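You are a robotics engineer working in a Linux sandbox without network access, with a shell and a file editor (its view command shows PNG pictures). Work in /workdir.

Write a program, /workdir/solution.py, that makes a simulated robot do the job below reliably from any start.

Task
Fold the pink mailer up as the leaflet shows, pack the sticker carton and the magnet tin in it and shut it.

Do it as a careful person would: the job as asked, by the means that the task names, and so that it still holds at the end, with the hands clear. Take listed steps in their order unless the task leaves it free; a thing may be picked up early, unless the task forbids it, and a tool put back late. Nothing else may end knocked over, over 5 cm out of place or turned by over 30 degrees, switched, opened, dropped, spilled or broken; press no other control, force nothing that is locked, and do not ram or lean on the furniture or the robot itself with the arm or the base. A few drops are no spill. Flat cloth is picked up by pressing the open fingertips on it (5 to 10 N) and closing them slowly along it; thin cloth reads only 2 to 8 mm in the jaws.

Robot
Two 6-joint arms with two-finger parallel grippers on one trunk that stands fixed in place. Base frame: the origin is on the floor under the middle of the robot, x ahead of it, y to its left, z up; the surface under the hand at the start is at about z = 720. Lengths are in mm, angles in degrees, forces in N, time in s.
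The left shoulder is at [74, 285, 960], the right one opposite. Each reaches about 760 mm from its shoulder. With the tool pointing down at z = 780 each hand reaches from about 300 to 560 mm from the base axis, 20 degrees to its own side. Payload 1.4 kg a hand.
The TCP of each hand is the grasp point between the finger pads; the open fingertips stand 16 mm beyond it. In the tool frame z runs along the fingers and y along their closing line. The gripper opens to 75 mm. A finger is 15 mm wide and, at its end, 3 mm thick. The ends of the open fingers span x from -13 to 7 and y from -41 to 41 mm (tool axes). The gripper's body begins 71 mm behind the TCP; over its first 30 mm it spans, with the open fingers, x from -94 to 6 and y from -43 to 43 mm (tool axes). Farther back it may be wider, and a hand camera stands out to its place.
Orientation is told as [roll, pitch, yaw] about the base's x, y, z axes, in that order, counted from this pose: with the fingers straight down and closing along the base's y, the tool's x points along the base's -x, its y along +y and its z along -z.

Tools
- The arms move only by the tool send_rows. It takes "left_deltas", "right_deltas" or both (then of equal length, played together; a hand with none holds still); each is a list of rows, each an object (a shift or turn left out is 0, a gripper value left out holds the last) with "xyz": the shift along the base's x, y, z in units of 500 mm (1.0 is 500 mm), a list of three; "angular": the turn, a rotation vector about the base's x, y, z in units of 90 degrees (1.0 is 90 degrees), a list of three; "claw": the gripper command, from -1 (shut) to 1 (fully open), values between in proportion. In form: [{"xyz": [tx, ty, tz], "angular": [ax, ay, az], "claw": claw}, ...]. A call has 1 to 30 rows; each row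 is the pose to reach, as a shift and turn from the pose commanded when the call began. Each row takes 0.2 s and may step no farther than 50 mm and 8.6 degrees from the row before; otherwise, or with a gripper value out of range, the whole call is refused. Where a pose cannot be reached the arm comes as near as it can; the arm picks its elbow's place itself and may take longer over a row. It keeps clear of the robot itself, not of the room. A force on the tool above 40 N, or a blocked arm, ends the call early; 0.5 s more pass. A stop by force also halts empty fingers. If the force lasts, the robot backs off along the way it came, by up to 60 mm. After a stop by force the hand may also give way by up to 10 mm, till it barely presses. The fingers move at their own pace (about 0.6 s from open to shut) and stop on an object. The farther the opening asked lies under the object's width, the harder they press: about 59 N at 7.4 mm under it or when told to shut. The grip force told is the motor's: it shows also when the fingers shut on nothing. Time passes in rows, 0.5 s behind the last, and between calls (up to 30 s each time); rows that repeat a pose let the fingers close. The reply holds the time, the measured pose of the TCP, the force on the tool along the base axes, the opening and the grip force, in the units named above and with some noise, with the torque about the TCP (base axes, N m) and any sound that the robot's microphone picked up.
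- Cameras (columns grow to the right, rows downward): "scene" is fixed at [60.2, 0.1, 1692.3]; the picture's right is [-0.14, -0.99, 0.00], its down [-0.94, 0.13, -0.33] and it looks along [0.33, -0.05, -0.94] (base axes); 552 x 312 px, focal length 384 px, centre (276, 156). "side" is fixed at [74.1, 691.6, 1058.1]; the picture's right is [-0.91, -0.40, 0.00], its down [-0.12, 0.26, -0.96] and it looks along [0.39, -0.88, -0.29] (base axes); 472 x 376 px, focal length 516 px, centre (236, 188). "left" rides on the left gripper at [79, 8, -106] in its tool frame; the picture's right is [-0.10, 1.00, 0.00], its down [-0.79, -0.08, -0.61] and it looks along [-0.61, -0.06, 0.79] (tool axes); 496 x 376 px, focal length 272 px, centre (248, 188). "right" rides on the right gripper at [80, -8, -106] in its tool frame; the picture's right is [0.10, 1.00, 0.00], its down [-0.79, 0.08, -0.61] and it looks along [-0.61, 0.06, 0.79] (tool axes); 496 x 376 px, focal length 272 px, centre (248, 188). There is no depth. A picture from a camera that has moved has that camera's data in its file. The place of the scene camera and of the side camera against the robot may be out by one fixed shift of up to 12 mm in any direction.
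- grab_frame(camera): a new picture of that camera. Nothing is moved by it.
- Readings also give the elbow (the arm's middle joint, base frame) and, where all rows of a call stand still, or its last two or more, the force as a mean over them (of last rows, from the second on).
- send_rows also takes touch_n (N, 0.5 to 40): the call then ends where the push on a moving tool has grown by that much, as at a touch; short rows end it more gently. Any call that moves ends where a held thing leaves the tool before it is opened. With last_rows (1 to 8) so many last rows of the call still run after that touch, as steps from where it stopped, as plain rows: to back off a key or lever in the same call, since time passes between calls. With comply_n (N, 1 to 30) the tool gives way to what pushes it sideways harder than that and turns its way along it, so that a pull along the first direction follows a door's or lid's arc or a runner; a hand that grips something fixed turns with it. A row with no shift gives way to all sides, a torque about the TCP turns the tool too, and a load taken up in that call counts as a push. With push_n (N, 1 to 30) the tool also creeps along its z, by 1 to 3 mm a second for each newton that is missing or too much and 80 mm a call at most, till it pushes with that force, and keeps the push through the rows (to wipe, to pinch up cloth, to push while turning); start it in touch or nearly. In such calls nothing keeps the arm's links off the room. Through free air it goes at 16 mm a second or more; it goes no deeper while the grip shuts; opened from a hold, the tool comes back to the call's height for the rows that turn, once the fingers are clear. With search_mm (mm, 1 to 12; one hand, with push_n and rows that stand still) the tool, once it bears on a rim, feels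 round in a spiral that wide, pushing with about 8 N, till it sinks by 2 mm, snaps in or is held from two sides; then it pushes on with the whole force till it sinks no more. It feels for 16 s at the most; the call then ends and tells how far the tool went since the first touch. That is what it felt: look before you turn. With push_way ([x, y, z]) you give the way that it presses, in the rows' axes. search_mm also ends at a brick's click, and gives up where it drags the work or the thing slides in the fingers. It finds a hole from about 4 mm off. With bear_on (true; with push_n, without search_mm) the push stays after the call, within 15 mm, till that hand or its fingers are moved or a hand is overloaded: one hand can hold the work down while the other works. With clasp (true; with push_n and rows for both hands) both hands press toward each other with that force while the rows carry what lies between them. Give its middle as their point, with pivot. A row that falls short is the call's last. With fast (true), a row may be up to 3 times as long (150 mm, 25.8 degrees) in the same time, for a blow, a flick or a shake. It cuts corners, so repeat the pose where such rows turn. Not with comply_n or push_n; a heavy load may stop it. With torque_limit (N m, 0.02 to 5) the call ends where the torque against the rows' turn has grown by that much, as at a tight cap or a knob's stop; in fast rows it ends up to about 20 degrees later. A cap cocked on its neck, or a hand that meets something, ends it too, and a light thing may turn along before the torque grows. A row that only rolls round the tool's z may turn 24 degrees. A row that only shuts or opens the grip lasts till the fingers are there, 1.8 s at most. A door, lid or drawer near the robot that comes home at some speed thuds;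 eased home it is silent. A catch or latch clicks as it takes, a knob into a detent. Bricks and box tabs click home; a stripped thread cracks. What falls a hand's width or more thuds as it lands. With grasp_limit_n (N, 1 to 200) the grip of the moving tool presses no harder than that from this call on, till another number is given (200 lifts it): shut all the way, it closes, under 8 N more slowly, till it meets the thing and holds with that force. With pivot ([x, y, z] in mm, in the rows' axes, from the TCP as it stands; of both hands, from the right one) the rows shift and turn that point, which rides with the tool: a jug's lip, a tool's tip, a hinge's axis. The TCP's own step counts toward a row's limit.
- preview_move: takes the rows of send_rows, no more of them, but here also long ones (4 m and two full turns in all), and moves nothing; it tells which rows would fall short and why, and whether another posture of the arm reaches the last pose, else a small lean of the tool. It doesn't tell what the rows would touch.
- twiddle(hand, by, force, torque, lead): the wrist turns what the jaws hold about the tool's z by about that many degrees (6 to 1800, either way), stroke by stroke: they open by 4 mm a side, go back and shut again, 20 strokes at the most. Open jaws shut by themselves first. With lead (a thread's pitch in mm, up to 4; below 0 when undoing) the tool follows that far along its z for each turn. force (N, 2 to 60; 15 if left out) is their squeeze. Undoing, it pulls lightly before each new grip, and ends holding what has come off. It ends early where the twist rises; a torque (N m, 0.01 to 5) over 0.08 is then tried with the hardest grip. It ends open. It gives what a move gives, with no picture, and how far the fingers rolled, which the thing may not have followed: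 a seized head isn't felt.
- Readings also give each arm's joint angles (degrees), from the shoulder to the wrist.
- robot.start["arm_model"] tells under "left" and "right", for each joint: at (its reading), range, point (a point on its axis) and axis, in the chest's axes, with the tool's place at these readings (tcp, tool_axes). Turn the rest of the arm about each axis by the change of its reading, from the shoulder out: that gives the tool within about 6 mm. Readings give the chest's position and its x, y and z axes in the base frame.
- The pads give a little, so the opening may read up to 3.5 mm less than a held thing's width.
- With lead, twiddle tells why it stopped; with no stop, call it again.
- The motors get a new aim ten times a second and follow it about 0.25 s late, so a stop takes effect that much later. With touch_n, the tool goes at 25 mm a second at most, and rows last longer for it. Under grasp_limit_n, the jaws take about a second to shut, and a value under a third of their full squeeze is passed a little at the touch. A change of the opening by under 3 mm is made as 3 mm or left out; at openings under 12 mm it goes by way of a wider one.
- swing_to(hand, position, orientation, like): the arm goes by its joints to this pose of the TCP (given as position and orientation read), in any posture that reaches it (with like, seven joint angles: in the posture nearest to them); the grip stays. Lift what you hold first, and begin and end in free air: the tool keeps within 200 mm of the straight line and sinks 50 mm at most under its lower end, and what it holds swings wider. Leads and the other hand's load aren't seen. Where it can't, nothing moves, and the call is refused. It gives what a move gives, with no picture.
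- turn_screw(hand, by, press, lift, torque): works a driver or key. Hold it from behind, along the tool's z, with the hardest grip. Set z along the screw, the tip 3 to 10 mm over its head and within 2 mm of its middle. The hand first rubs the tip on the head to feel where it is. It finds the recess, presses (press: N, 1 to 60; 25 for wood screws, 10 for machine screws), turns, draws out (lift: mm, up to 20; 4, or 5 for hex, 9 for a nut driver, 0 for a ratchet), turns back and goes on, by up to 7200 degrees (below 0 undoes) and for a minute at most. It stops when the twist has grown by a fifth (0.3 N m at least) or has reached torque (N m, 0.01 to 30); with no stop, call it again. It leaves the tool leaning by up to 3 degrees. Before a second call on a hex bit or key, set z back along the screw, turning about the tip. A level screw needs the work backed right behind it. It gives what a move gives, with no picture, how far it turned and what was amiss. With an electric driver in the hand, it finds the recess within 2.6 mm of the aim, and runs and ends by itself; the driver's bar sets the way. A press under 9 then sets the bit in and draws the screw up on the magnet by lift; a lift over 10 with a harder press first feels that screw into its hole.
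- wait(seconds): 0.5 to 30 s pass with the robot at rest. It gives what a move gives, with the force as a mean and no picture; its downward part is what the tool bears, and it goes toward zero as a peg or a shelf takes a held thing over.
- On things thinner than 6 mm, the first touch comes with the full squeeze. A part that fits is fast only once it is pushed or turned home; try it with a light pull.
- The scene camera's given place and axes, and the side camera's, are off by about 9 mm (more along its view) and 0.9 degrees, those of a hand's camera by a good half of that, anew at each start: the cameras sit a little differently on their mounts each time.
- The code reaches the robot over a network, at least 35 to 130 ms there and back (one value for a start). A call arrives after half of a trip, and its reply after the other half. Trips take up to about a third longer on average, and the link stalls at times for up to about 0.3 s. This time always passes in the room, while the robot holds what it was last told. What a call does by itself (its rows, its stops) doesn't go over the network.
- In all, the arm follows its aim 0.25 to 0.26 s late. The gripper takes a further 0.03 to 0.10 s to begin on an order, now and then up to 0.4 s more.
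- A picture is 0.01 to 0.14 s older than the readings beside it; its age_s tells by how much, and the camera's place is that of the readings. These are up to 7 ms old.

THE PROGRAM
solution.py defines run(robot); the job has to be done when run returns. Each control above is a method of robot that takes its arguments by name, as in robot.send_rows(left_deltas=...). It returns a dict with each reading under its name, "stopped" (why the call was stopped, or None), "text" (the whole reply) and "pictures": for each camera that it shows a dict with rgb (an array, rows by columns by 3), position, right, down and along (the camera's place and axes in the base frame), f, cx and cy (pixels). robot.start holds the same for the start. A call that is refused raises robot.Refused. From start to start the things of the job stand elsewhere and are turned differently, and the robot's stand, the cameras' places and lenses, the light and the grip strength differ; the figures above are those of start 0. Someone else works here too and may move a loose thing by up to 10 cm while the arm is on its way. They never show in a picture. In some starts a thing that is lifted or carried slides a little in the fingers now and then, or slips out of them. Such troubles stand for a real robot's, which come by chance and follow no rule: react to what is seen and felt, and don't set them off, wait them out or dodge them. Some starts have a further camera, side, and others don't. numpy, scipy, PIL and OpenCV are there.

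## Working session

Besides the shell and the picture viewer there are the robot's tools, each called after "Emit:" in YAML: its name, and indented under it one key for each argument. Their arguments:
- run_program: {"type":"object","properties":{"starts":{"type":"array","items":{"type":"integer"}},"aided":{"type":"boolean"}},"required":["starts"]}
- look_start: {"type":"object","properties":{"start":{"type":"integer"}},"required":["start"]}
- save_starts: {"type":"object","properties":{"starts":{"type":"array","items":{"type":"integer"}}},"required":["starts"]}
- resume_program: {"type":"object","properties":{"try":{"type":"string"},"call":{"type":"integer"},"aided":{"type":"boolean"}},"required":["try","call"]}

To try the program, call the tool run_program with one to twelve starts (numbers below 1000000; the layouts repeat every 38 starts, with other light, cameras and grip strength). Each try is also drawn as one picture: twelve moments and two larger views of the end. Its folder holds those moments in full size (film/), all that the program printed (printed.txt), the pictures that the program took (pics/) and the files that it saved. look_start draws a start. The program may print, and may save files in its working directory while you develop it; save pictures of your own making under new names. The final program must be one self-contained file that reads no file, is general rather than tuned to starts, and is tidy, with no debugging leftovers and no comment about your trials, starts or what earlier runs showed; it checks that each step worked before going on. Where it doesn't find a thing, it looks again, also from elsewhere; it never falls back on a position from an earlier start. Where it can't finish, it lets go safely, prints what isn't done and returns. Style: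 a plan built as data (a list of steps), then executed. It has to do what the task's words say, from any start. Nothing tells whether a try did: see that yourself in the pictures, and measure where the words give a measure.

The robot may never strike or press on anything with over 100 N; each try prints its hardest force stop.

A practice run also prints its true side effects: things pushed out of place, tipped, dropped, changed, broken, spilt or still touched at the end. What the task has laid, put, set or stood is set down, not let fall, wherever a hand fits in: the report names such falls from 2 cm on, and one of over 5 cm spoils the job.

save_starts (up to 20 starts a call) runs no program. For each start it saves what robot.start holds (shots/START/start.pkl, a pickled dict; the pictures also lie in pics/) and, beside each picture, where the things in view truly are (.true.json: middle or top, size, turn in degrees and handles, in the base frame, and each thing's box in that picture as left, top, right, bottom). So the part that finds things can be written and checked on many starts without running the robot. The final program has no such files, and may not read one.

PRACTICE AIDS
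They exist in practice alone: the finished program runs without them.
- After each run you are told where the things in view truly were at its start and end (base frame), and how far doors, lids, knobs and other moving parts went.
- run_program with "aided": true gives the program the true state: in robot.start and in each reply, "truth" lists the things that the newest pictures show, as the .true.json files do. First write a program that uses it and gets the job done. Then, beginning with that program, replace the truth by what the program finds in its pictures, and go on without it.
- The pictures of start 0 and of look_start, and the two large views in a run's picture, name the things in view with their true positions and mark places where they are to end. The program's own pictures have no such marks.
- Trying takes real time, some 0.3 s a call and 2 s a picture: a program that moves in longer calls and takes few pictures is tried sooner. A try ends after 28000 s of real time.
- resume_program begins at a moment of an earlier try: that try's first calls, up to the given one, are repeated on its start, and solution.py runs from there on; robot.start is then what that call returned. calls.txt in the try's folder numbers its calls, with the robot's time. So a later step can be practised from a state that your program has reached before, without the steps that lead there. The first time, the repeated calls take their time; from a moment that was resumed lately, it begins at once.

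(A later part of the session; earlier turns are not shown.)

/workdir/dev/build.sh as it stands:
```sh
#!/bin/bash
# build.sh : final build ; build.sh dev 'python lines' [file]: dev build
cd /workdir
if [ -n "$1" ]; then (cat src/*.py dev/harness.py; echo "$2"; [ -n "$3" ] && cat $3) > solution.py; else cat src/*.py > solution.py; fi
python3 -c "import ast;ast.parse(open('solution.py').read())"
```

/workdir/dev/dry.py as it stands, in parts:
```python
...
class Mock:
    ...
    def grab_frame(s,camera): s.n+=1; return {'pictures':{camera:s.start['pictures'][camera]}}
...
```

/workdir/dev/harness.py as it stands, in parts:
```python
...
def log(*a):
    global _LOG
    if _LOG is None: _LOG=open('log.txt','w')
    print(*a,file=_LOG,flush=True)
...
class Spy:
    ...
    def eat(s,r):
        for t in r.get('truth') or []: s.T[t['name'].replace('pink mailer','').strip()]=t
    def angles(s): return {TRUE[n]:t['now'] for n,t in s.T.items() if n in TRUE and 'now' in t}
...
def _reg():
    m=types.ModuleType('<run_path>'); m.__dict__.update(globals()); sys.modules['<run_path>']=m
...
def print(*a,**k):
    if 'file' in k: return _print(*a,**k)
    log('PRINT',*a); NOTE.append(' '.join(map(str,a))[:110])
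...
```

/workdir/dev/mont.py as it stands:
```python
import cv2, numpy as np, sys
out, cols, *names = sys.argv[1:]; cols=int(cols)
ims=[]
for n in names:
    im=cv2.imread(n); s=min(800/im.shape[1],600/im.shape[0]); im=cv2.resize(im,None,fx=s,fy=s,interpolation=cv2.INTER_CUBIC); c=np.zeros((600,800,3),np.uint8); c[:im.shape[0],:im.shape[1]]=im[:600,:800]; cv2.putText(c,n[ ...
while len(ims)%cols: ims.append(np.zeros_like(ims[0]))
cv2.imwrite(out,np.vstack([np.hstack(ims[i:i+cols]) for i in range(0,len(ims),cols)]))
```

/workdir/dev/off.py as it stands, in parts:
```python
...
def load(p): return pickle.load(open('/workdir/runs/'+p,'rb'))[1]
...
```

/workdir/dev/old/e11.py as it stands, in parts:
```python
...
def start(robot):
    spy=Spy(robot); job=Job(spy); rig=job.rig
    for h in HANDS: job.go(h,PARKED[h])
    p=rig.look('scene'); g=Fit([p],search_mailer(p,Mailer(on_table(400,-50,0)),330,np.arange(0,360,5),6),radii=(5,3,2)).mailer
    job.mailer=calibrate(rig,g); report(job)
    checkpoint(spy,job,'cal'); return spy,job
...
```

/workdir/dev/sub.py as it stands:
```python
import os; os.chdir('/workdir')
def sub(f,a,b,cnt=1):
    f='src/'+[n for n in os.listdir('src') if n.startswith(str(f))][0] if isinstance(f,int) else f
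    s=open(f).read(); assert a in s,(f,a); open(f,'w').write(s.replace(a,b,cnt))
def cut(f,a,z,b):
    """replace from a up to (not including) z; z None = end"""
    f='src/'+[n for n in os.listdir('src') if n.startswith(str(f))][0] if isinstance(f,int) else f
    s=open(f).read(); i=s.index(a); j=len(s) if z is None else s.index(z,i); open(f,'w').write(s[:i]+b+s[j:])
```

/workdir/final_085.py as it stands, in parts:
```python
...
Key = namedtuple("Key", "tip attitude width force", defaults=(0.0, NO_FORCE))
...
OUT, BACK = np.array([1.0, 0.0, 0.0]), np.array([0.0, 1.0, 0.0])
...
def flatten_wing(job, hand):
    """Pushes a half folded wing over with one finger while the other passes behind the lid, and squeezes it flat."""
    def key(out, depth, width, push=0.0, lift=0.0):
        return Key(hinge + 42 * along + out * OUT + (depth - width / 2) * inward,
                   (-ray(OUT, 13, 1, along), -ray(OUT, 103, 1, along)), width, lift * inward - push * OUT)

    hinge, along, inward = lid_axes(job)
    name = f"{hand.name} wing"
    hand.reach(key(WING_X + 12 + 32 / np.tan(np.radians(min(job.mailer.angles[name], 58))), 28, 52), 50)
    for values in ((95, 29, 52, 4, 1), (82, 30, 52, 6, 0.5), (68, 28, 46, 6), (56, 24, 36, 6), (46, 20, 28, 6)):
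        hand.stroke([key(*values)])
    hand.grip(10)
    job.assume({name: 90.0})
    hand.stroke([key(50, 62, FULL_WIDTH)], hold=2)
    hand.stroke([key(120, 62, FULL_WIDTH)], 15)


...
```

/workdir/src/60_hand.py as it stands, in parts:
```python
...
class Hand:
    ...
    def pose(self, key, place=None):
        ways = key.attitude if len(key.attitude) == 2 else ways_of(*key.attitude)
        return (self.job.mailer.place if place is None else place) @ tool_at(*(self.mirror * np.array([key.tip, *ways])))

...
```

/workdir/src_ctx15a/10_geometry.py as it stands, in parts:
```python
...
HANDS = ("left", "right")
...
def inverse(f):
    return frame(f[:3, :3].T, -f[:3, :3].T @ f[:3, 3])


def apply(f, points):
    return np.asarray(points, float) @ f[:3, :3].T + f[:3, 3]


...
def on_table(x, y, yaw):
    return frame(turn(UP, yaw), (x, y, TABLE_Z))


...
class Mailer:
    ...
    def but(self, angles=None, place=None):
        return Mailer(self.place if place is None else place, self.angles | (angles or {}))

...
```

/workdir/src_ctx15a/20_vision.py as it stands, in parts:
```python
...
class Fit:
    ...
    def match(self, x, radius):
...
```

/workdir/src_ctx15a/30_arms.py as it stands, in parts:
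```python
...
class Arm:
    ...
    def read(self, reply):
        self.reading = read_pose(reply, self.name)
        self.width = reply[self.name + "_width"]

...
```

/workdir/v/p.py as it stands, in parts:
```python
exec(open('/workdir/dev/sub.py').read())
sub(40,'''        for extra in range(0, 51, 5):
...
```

```bash
cd /workdir && cat > dev/wing331b.py <<'E'
def run(robot):
    _reg(); k,n,number,T,job=pickle.load(open('/workdir/runs/086_start331/ck_0483.pkl','rb'))
    spy=Spy(robot,528); spy.T=T; spy.eat(robot.start); job.rig.robot=spy; spy.job=job; job.rig.reply=robot.start
    log(robot.start['text'])
    for arm in job.arms.values():
        arm.read(robot.start); arm.command=arm.reading; arm.opening=arm.width
    for c in ('scene','left','right'): spy.grab_frame(camera=c)
    job.mailer=job.mailer.but({},on_table(412,1,-76))
    log(spy.angles(), spy.T[''])
    for h in HANDS: log(h, apply(inverse(job.mailer.place),job.arms[h].tip), job.arms[h].width, inverse(job.mailer.place)[:3,:3]@job.arms[h].pose[:3,:3])
E
dev/build.sh dev 'CHEAT=False; UNTIL=10' dev/wing331b.py
```

```text
(no output)
```

Emit:
resume_program:
  try: "085_start331"
  call: 528
  aided: true

```text
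start 331: the program ran to its end; ended at 789 s after 3 calls; force stops 0; side effects: order box front is still touched; order box lid is still touched; order box left dust is still touched; picture: runs/088_start331/film.png
truly, at the start (base frame, mm): pink mailer middle [460.0, -35.0, 721.0], turned -48.0 degrees; sticker carton middle [495.0, 257.0, 728.0], turned -29.0 degrees; pink mailer inside top [463.0, -32.0, 723.0], turned -48.0 degrees; magnet tin middle [429.0, -382.0, 728.0], turned 173.0 degrees; pink mailer left wall top middle [355.0, 81.0, 721.0], turned to 0.0 degrees (shut 90.0, open 0.0); pink mailer left inner wall middle [334.0, 105.0, 721.0], turned to 0.0 degrees (shut 90.0, open 0.0); pink mailer left outer wall middle [378.0, 56.0, 721.0], turned to -0.0 degrees (shut 90.0, open 0.0); pink mailer left front ear middle [320.0, -7.0, 721.0], turned to -0.0 degrees (shut 90.0, open 0.0); pink mailer right front ear middle [474.0, -177.0, 721.0], turned to -0.0 degrees (shut 90.0, open 0.0); pink mailer left back ear middle [446.0, 107.0, 721.0], turned to 0.0 degrees (shut 90.0, open 0.0); pink mailer front wall middle [397.0, -92.0, 721.0], turned to 0.0 degrees (shut 90.0, open 0.0); pink mailer right outer wall middle [543.0, -126.0, 721.0], turned to -0.0 degrees (shut 90.0, open 0.0); pink mailer right wall top middle [565.0, -150.0, 721.0], turned to 0.0 degrees (shut 90.0, open 0.0); pink mailer left lid wing middle [517.0, 157.0, 721.0], turned to 0.0 degrees (shut 90.0, open 0.0); pink mailer back wall middle [524.0, 23.0, 721.0], turned to -0.0 degrees (shut 90.0, open 0.0); pink mailer right inner wall middle [586.0, -174.0, 721.0], turned to 0.0 degrees (shut 90.0, open 0.0)
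truly, at the end (base frame, mm): pink mailer middle [412.0, 1.0, 722.0], turned -78.0 degrees; sticker carton middle [433.0, 381.0, 728.0], turned -1.0 degrees; magnet tin middle [429.0, -382.0, 728.0], turned 173.0 degrees; pink mailer left lid wing middle [462.0, 112.0, 835.0], turned to 39.5 degrees (shut 90.0, open 0.0); pink mailer front wall middle [357.0, -11.0, 751.0], turned to 90.8 degrees (shut 90.0, open 0.0); pink mailer lid middle [494.0, 18.0, 828.0], turned to -33.1 degrees (shut 90.0, open 0.0); pink mailer right wall top middle [430.0, -88.0, 781.0], turned to 88.5 degrees (shut 90.0, open 0.0); pink mailer right inner wall middle [430.0, -84.0, 752.0], turned to 90.8 degrees (shut 90.0, open 0.0); pink mailer right outer wall middle [431.0, -91.0, 751.0], turned to 89.5 degrees (shut 90.0, open 0.0); pink mailer left wall top middle [393.0, 89.0, 781.0], turned to 88.1 degrees (shut 90.0, open 0.0); pink mailer tuck flap middle [531.0, 26.0, 898.0], turned to 10.9 degrees (shut 90.0, open 0.0); pink mailer back wall middle [466.0, 12.0, 751.0], turned to 91.1 degrees (shut 90.0, open 0.0); pink mailer left inner wall middle [394.0, 85.0, 752.0], turned to 91.2 degrees (shut 90.0, open 0.0); pink mailer left outer wall middle [392.0, 92.0, 751.0], turned to 89.5 degrees (shut 90.0, open 0.0); pink mailer right lid wing middle [516.0, -83.0, 828.0], turned to -0.3 degrees (shut 90.0, open 0.0); mailer leaflet middle [802.0, -83.0, 853.0], turned -97.0 degrees
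truly, parts that move: pink mailer left wall top turns from 90 (shut) to 0 (open) degrees: 0 at the start, 0 to 88.1 on the way, 88.1 at the end; pink mailer left inner wall turns from 90 (shut) to 0 (open) degrees: 0 at the start, 0 to 91.2 on the way, 91.2 at the end; pink mailer left outer wall turns from 90 (shut) to 0 (open) degrees: -0 at the start, -0 to 89.5 on the way, 89.5 at the end; pink mailer left front ear turns from 90 (shut) to 0 (open) degrees: -0 at the start, -0 to -0 on the way, -0 at the end; pink mailer right front ear turns from 90 (shut) to 0 (open) degrees: -0 at the start, -0 to -0 on the way, -0 at the end; pink mailer left back ear turns from 90 (shut) to 0 (open) degrees: 0 at the start, 0 to 0 on the way, 0 at the end; pink mailer front wall turns from 90 (shut) to 0 (open) degrees: 0 at the start, 0 to 90.8 on the way, 90.8 at the end; pink mailer right outer wall turns from 90 (shut) to 0 (open) degrees: -0 at the start, -0 to 89.5 on the way, 89.5 at the end
```

```bash
cd /workdir && cp final_085.py solution.py && d=$(ls -d runs/088* | head -1) && echo $d && cut -c1-420 $d/log.txt; ls $d/pics | grep png | tail -4
```

```text
runs/088_start331
time_s: 788.3
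left_position: [461.7, 75.3, 841.5]
left_orientation: [-71.7, -58.1, -8.0]
left_ft_force: [0.0, 1.4, 0.0]
left_torque: [-0.08, -0.02, 0.09]
left_width: 27.8
left_grip_force: 1.4
left_joint angles: [9.2, 43.5, 0.0, 115.9, -39.4, 19.3, 2.0]
left_elbow: [258.9, 268.0, 1151.8]
right_position: [365.5, -59.9, 771.4]
right_orientation: [0.6, -45.1, 102.8]
right_ft_force: [-1.0, -1.0, 14.6]
right_torque: [0.23, -0.04, -0.31]
right_width: 2.6
right_grip_force: 58.2
right_joint angles: [25.5, 35.4, 0.0, 114.7, 18.2, 46.1, -72.8]
right_elbow: [216.0, -225.0, 1175.0]
left joints allow a turn about the tool's z of: [120.0, -120.0]
chest position: [-0.1, 0.1, 959.9]
chest axes: [[1.0, 0.0, 0.0002], [0.0, 1.0, 0.0], [-0.0002, 0.0, 1.0]]
stops so far: 1, the hardest at 40 N
{'left top': 88.1, 'left inner': 91.2, 'left outer': 89.5, 'left front ear': 89.5, 'right front ear': 89.5, 'left back ear': 89.5, 'front': 90.8, 'right outer': 89.5, 'right top': 88.5, 'left wing': 39.5, 'back': 91.1, 'right inner': 90.8, 'right back ear': 89.5, 'lid': -33.1, 'right wing': -0.3, 'tuck': 10.9} {'name': 'pink mailer', 'centre': [412.0, 1.0, 722.0], 'size': [186.0, 113.0, 3.0], 'yaw': -78.0, 'tilt': 0,
left [-38.   79.8 103. ] 27.8 [[-0.2 -0.   1. ]
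 [-0.5  0.8 -0.1]
 [-0.8 -0.5 -0.2]]
right [ 41.6 -59.3  36.7] 2.6 [[ 0.7 -0.  -0.7]
 [-0.  -1.  -0. ]
 [-0.7  0.  -0.7]]
585_scene.png
586_left.png
587_right.png
```

```bash
cd /workdir && P=runs/088_start331/pics && python3 dev/mont.py v/w331b.png 2 $P/586_left.png $P/587_right.png && python3 -c "
import cv2; i=cv2.imread('/workdir/v/w331b.png'); cv2.imwrite('/workdir/v/w331b.png',cv2.resize(i,None,fx=.75,fy=.75,interpolation=cv2.INTER_AREA))"; for f in runs/08[23]_start*/log.txt; do echo -n "${f:5:12} "; grep -A3 "^  [0-9]* reach .* w52 " $f | grep flatten_wing | sed 's/.*flatten_wing //' | awk '{printf "%s %s %s; ", $1,$3,$5}' | cut -c1-200; echo; done | head -20
```

```text
082_start200 l(-89,75,101.0) F(1,-0,-1) lw=80; l(-74,74,102.1) F(2,-0,-1) lw=103; l(-61,75,103.4) F(2,-0,-1) lw=123; r(88,71,103.3) F(-1,-0,-0) rw=82; r(72,72,105.9) F(-2,-0,-1) rw=104; r(60,73,106.9) F(-2,-0,-1) 

082_start201 l(-89,73,101.2) F(1,-0,0) lw=82; l(-73,73,102.8) F(2,-0,0) lw=105; l(-60,73,104.3) F(2,0,-0) lw=123; r(88,69,103.0) F(-1,-0,0) rw=82; r(73,70,106.2) F(-2,-0,-0) lid=-33; r(60,71,106.9) F(-2,0,-1) lid=

082_start202 l(-91,73,100.0) F(2,-0,0) lw=78; l(-75,73,101.7) F(2,-0,-0) lid=-34; l(-61,74,103.3) F(2,0,-1) lid=-36; r(89,73,102.9) F(-1,-0,-0) rw=82; r(73,74,104.2) F(-2,-1,-1) rw=109; r(58,74,104.8) F(-1,-0,-1) 

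082_start203 l(-88,72,101.1) F(0,-0,-0) lid=-35; l(-73,73,102.6) F(1,-0,-0) lw=98; l(-60,74,103.2) F(2,0,-0) lid=-38; r(90,69,102.0) F(-2,-0,0) rw=84; r(74,71,105.3) F(-2,-0,-0) rw=106; r(61,71,106.0) F(-3,0,-0) r

082_start204 l(-90,71,101.0) F(2,-0,0) lw=78; l(-75,72,103.0) F(2,-0,-0) lw=100; l(-61,74,105.1) F(2,0,-0) lw=118; r(89,69,102.7) F(-1,-0,-0) rw=80; r(73,69,104.3) F(-2,-0,-0) rw=102; r(60,70,106.7) F(-2,0,-1) lid

082_start205 l(-89,72,102.3) F(1,-0,-0) lw=77; l(-75,71,102.6) F(2,-0,-0) lw=100; l(-62,71,104.4) F(3,0,-1) lid=-33; r(87,67,105.1) F(-1,-0,0) rw=81; r(72,68,107.1) F(-2,-0,-0) rw=100; r(60,69,107.3) F(-2,0,-1) rw

082_start206 l(-89,72,99.0) F(1,-0,0) lw=80; l(-75,72,99.5) F(2,0,0) lw=103; l(-61,75,101.2) F(2,-0,-1) lid=-36; r(90,69,102.7) F(-1,-0,0) rw=78; r(74,71,105.5) F(-2,-0,0) rw=100; r(61,72,105.7) F(-2,-0,0) rw=118;

082_start207 l(-89,75,99.6) F(1,-0,0) lw=70; l(-73,74,101.6) F(1,0,-1) lw=97; l(-60,76,100.5) F(1,0,-0) lid=-40; r(89,70,102.0) F(-2,-0,0) rw=80; r(73,70,104.2) F(-2,-0,0) rw=102; r(60,71,106.9) F(-2,0,-1) rw=119;

082_start208 l(-89,72,101.0) F(1,-0,-0) lw=81; l(-74,72,102.3) F(2,-0,-0) lw=102; l(-61,73,103.7) F(2,0,-0) lid=-35; r(89,70,101.0) F(-1,-0,0) rw=79; r(74,71,103.4) F(-2,-0,-0) rw=100; r(61,72,103.6) F(-2,0,-0) rw

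082_start209 l(-88,75,99.5) F(1,-0,-0) lw=84; l(-73,76,101.5) F(1,-0,-1) lw=106; l(-60,77,102.2) F(2,-0,-1) lid=-38; r(89,70,102.1) F(-1,-0,-0) rw=81; r(74,72,104.5) F(-2,-0,0) rw=103; r(63,72,105.0) F(-4,0,-0) li
```

View /workdir/v/w331b.png

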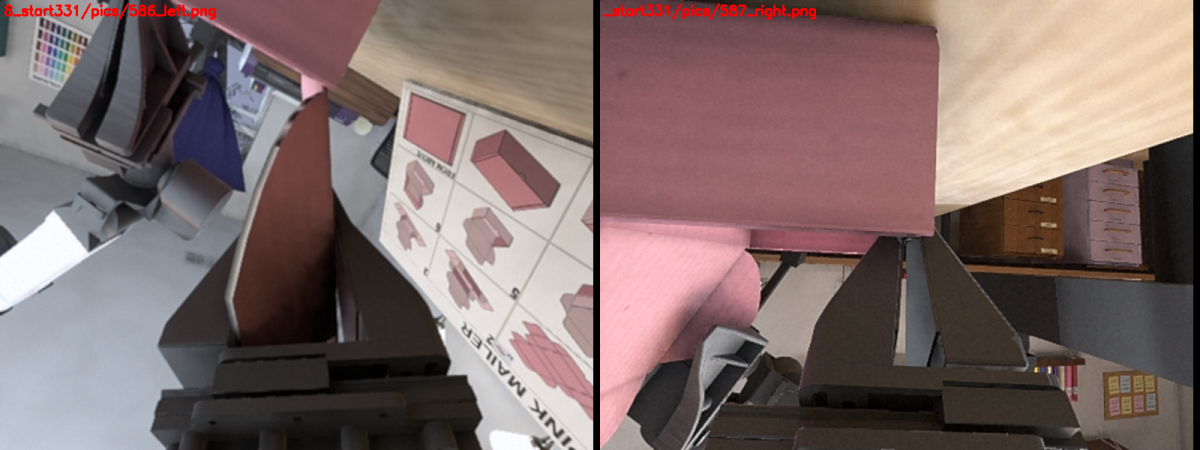

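```bash
cd /workdir && sed -i 's/log(robot.start\[.text.\])/log(robot.start["text"][:160])/' dev/wing331b.py && dev/build.sh dev 'CHEAT=False; UNTIL=10' dev/wing331b.py
```

```text
(no output)
```

Emit:
resume_program:
  try: "085_start331"
  call: 523
  aided: true

```text
start 331: the program ran to its end; ended at 782 s after 3 calls; force stops 0; side effects: order box front is still touched; picture: runs/089_start331/film.png
truly, at the start (base frame, mm): pink mailer middle [460.0, -35.0, 721.0], turned -48.0 degrees; sticker carton middle [495.0, 257.0, 728.0], turned -29.0 degrees; pink mailer inside top [463.0, -32.0, 723.0], turned -48.0 degrees; magnet tin middle [429.0, -382.0, 728.0], turned 173.0 degrees; pink mailer left wall top middle [355.0, 81.0, 721.0], turned to 0.0 degrees (shut 90.0, open 0.0); pink mailer left inner wall middle [334.0, 105.0, 721.0], turned to 0.0 degrees (shut 90.0, open 0.0); pink mailer left outer wall middle [378.0, 56.0, 721.0], turned to -0.0 degrees (shut 90.0, open 0.0); pink mailer left front ear middle [320.0, -7.0, 721.0], turned to -0.0 degrees (shut 90.0, open 0.0); pink mailer right front ear middle [474.0, -177.0, 721.0], turned to -0.0 degrees (shut 90.0, open 0.0); pink mailer left back ear middle [446.0, 107.0, 721.0], turned to 0.0 degrees (shut 90.0, open 0.0); pink mailer front wall middle [397.0, -92.0, 721.0], turned to 0.0 degrees (shut 90.0, open 0.0); pink mailer right outer wall middle [543.0, -126.0, 721.0], turned to -0.0 degrees (shut 90.0, open 0.0); pink mailer right wall top middle [565.0, -150.0, 721.0], turned to 0.0 degrees (shut 90.0, open 0.0); pink mailer left lid wing middle [517.0, 157.0, 721.0], turned to 0.0 degrees (shut 90.0, open 0.0); pink mailer back wall middle [524.0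, 23.0, 721.0], turned to -0.0 degrees (shut 90.0, open 0.0); pink mailer right inner wall middle [586.0, -174.0, 721.0], turned to 0.0 degrees (shut 90.0, open 0.0)
truly, at the end (base frame, mm): pink mailer middle [410.0, 3.0, 721.0], turned -76.0 degrees; sticker carton middle [433.0, 381.0, 728.0], turned -1.0 degrees; magnet tin middle [429.0, -382.0, 728.0], turned 173.0 degrees; pink mailer left lid wing middle [460.0, 111.0, 837.0], turned to 59.2 degrees (shut 90.0, open 0.0); pink mailer front wall middle [355.0, -10.0, 751.0], turned to 90.4 degrees (shut 90.0, open 0.0); pink mailer right wall top middle [431.0, -84.0, 781.0], turned to 88.5 degrees (shut 90.0, open 0.0); pink mailer right inner wall middle [430.0, -81.0, 752.0], turned to 90.8 degrees (shut 90.0, open 0.0); pink mailer right outer wall middle [432.0, -88.0, 751.0], turned to 89.5 degrees (shut 90.0, open 0.0); pink mailer left wall top middle [389.0, 91.0, 781.0], turned to 88.1 degrees (shut 90.0, open 0.0); pink mailer left outer wall middle [388.0, 94.0, 751.0], turned to 89.5 degrees (shut 90.0, open 0.0); pink mailer left inner wall middle [390.0, 87.0, 752.0], turned to 91.2 degrees (shut 90.0, open 0.0); pink mailer back wall middle [465.0, 17.0, 751.0], turned to 89.5 degrees (shut 90.0, open 0.0); pink mailer lid middle [496.0, 24.0, 825.0], turned to -34.8 degrees (shut 90.0, open 0.0); pink mailer tuck flap middle [537.0, 34.0, 894.0], turned to 10.8 degrees (shut 90.0, open 0.0); pink mailer right lid wing middle [521.0, -76.0, 826.0], turned to -0.3 degrees (shut 90.0, open 0.0); mailer leaflet middle [802.0, -83.0, 853.0], turned -97.0 degrees
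truly, parts that move: pink mailer left wall top turns from 90 (shut) to 0 (open) degrees: 0 at the start, 0 to 88.1 on the way, 88.1 at the end; pink mailer left inner wall turns from 90 (shut) to 0 (open) degrees: 0 at the start, 0 to 91.2 on the way, 91.2 at the end; pink mailer left outer wall turns from 90 (shut) to 0 (open) degrees: -0 at the start, -0 to 89.5 on the way, 89.5 at the end; pink mailer left front ear turns from 90 (shut) to 0 (open) degrees: -0 at the start, -0 to -0 on the way, -0 at the end; pink mailer right front ear turns from 90 (shut) to 0 (open) degrees: -0 at the start, -0 to -0 on the way, -0 at the end; pink mailer left back ear turns from 90 (shut) to 0 (open) degrees: 0 at the start, 0 to 0 on the way, 0 at the end; pink mailer front wall turns from 90 (shut) to 0 (open) degrees: 0 at the start, 0 to 90.4 on the way, 90.4 at the end; pink mailer right outer wall turns from 90 (shut) to 0 (open) degrees: -0 at the start, -0 to 89.5 on the way, 89.5 at the end
```

```bash
cd /workdir && cp final_085.py solution.py && d=$(ls -d runs/089* | head -1) && echo $d && cut -c1-420 $d/log.txt; ls $d/pics | grep png | tail -3
```

```text
runs/089_start331
time_s: 781.9
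left_position: [442.4, 146.3, 830.2]
left_orientation: [-72.6, -55.1, -7.7]
left_ft_force: [1.3, 0.3, -1.0]
left_torque: [-0.07, 0.01, -0.02]
left
{'left top': 88.1, 'left inner': 91.2, 'left outer': 89.5, 'left front ear': 89.5, 'right front ear': 89.5, 'left back ear': 89.5, 'front': 90.4, 'right outer': 89.5, 'right top': 88.5, 'left wing': 59.2, 'back': 89.5, 'right inner': 90.8, 'right back ear': 89.5, 'lid': -34.8, 'right wing': -0.3, 'tuck': 10.8} {'name': 'pink mailer', 'centre': [410.0, 3.0, 721.0], 'size': [186.0, 113.0, 3.0], 'yaw': -76.0, 'tilt': 0,
left [-113.    75.2   96.1] 52.0 [[-0.2 -0.   1. ]
 [-0.6  0.8 -0.1]
 [-0.8 -0.6 -0.2]]
right [ 40.6 -59.   36.7] 2.5 [[ 0.7  0.  -0.7]
 [-0.  -1.  -0. ]
 [-0.7  0.  -0.7]]
580_scene.png
581_left.png
582_right.png
```

```bash
cd /workdir; cat > dev/wings.py <<'E'
import re,glob,sys,numpy as np
rows=[]
for f in sorted(sum((glob.glob(f'/workdir/runs/{p}*/log.txt') for p in sys.argv[1:]),[])):
    T={}; err=(0,0,0); yaw=-90; seq=None
    for l in open(f):
        m=re.search(r'LOOK .* \((-?\d+),(-?\d+),(-?\d+)\) err\((-?\d+),(-?\d+),(-?\d+)\)',l)
        if m: yaw=float(m[3]); err=[float(m[k]) for k in (4,5,6)]
        if '|' in l:
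            for k,v in re.findall(r'(\w+)=(-?\d+)',l.split('|')[1]): T[k]=float(v)
        m=re.match(r'\s+\d+ (reach|flatten_wing|grip) ([lr])\((-?\d+),(-?\d+),(-?[\d.]+)\) w([\d.]+)',l)
        if m and m[1]=='reach' and m[6]=='52': seq=[]; rows.append((f[14:26],m[2],seq))
        if m and seq is not None and len(seq)<7:
            c,s=np.cos(np.radians(yaw)),np.sin(np.radians(yaw))
            x=float(m[3])+c*err[0]+s*err[1]; y=float(m[4])-s*err[0]+c*err[1]; z=float(m[5])
            b=np.radians(T['back']); a=b+np.radians(T['lid'])
            r=np.array([y-56.5-59.2*np.cos(b), z-1.3-59.2*np.sin(b)])
            seq.append((abs(x), r@[np.cos(a),np.sin(a)], r@[-np.sin(a),np.cos(a)]+float(m[6])/2, T.get(m[2]+'w',0), T['lid']))
for h in 'lr':
    A=np.array([s for _,k,s in rows if k==h and len(s)==7]); print(h,len(A))
    for i in range(7): print('  ',' '.join('%s %4.0f..%4.0f (%4.0f)'%(n,A[:,i,j].min(),A[:,i,j].max(),np.median(A[:,i,j])) for j,n in enumerate(('out','along','depth','wing','lid'))))
E
python3 dev/wings.py 082 083 086 087
```

```text
l 19
   out  111.. 119 ( 115) along   38..  46 (  40) depth   17..  32 (  27) wing   58..  60 (  59) lid  -37.. -30 ( -34)
   out   86..  93 (  89) along   38..  48 (  42) depth   29..  40 (  36) wing   70..  84 (  81) lid  -37.. -30 ( -34)
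   out   71..  78 (  73) along   39..  50 (  44) depth   29..  41 (  37) wing   97.. 106 ( 103) lid  -37.. -30 ( -34)
   out   58..  65 (  61) along   41..  51 (  45) depth   28..  37 (  34) wing  115.. 126 ( 121) lid  -40.. -33 ( -36)
   out   45..  53 (  48) along   41..  50 (  45) depth   25..  36 (  33) wing  132.. 138 ( 136) lid  -42.. -34 ( -38)
   out   36..  43 (  39) along   42..  51 (  45) depth   15..  30 (  26) wing  147.. 154 ( 150) lid  -42.. -30 ( -35)
   out   36..  42 (  38) along   44..  52 (  47) depth    2..  15 (  11) wing  165.. 172 ( 171) lid  -38.. -27 ( -32)
r 17
   out  114.. 121 ( 118) along   38..  44 (  42) depth   24..  31 (  26) wing   59..  65 (  59) lid  -33.. -29 ( -32)
   out   88..  95 (  91) along   40..  46 (  43) depth   33..  42 (  36) wing   76..  84 (  80) lid  -33.. -29 ( -32)
   out   73..  79 (  76) along   42..  48 (  46) depth   33..  43 (  37) wing   96.. 109 ( 102) lid  -35.. -30 ( -32)
   out   60..  67 (  63) along   43..  48 (  47) depth   32..  38 (  35) wing  112.. 129 ( 121) lid  -36.. -31 ( -34)
   out   48..  56 (  51) along   43..  50 (  46) depth   19..  36 (  32) wing  128.. 142 ( 136) lid  -37.. -27 ( -35)
   out   38..  47 (  42) along   44..  49 (  46) depth   19..  28 (  25) wing  145.. 152 ( 150) lid  -36.. -27 ( -32)
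   out   37..  47 (  42) along   45..  50 (  48) depth    6..  14 (  10) wing  167.. 172 ( 172) lid  -33.. -25 ( -28)
```

```bash
cd /workdir && cp -r src src_085 && python3 - <<'E'
exec(open('dev/sub.py').read())
sub(66,"Key(hinge + 42 * along + out * OUT","Key(hinge + 44 * along + out * OUT")
sub(66,"min(job.mailer.angles[name], 58))), 28, 52), 50)","min(job.mailer.angles[name], 58))), 24, 52), 50)")
sub(66,"((95, 29, 52, 4, 1), (82, 30, 52, 6, 0.5), (68, 28, 46, 6),","((95, 25, 52, 4, 1), (82, 27, 52, 6, 0.5), (68, 27, 46, 6),")
E
diff -r src src_085; dev/build.sh dev 'CHEAT=False; UNTIL=12'
```

```text
diff -r src/66_lid.py src_085/66_lid.py
51c51
<         return Key(hinge + 44 * along + out * OUT + (depth - width / 2) * inward,
---
>         return Key(hinge + 42 * along + out * OUT + (depth - width / 2) * inward,
56,57c56,57
<     hand.reach(key(WING_X + 12 + 32 / np.tan(np.radians(min(job.mailer.angles[name], 58))), 24, 52), 50)
<     for values in ((95, 25, 52, 4, 1), (82, 27, 52, 6, 0.5), (68, 27, 46, 6), (56, 24, 36, 6), (46, 20, 28, 6)):
---
>     hand.reach(key(WING_X + 12 + 32 / np.tan(np.radians(min(job.mailer.angles[name], 58))), 28, 52), 50)
>     for values in ((95, 29, 52, 4, 1), (82, 30, 52, 6, 0.5), (68, 28, 46, 6), (56, 24, 36, 6), (46, 20, 28, 6)):
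```

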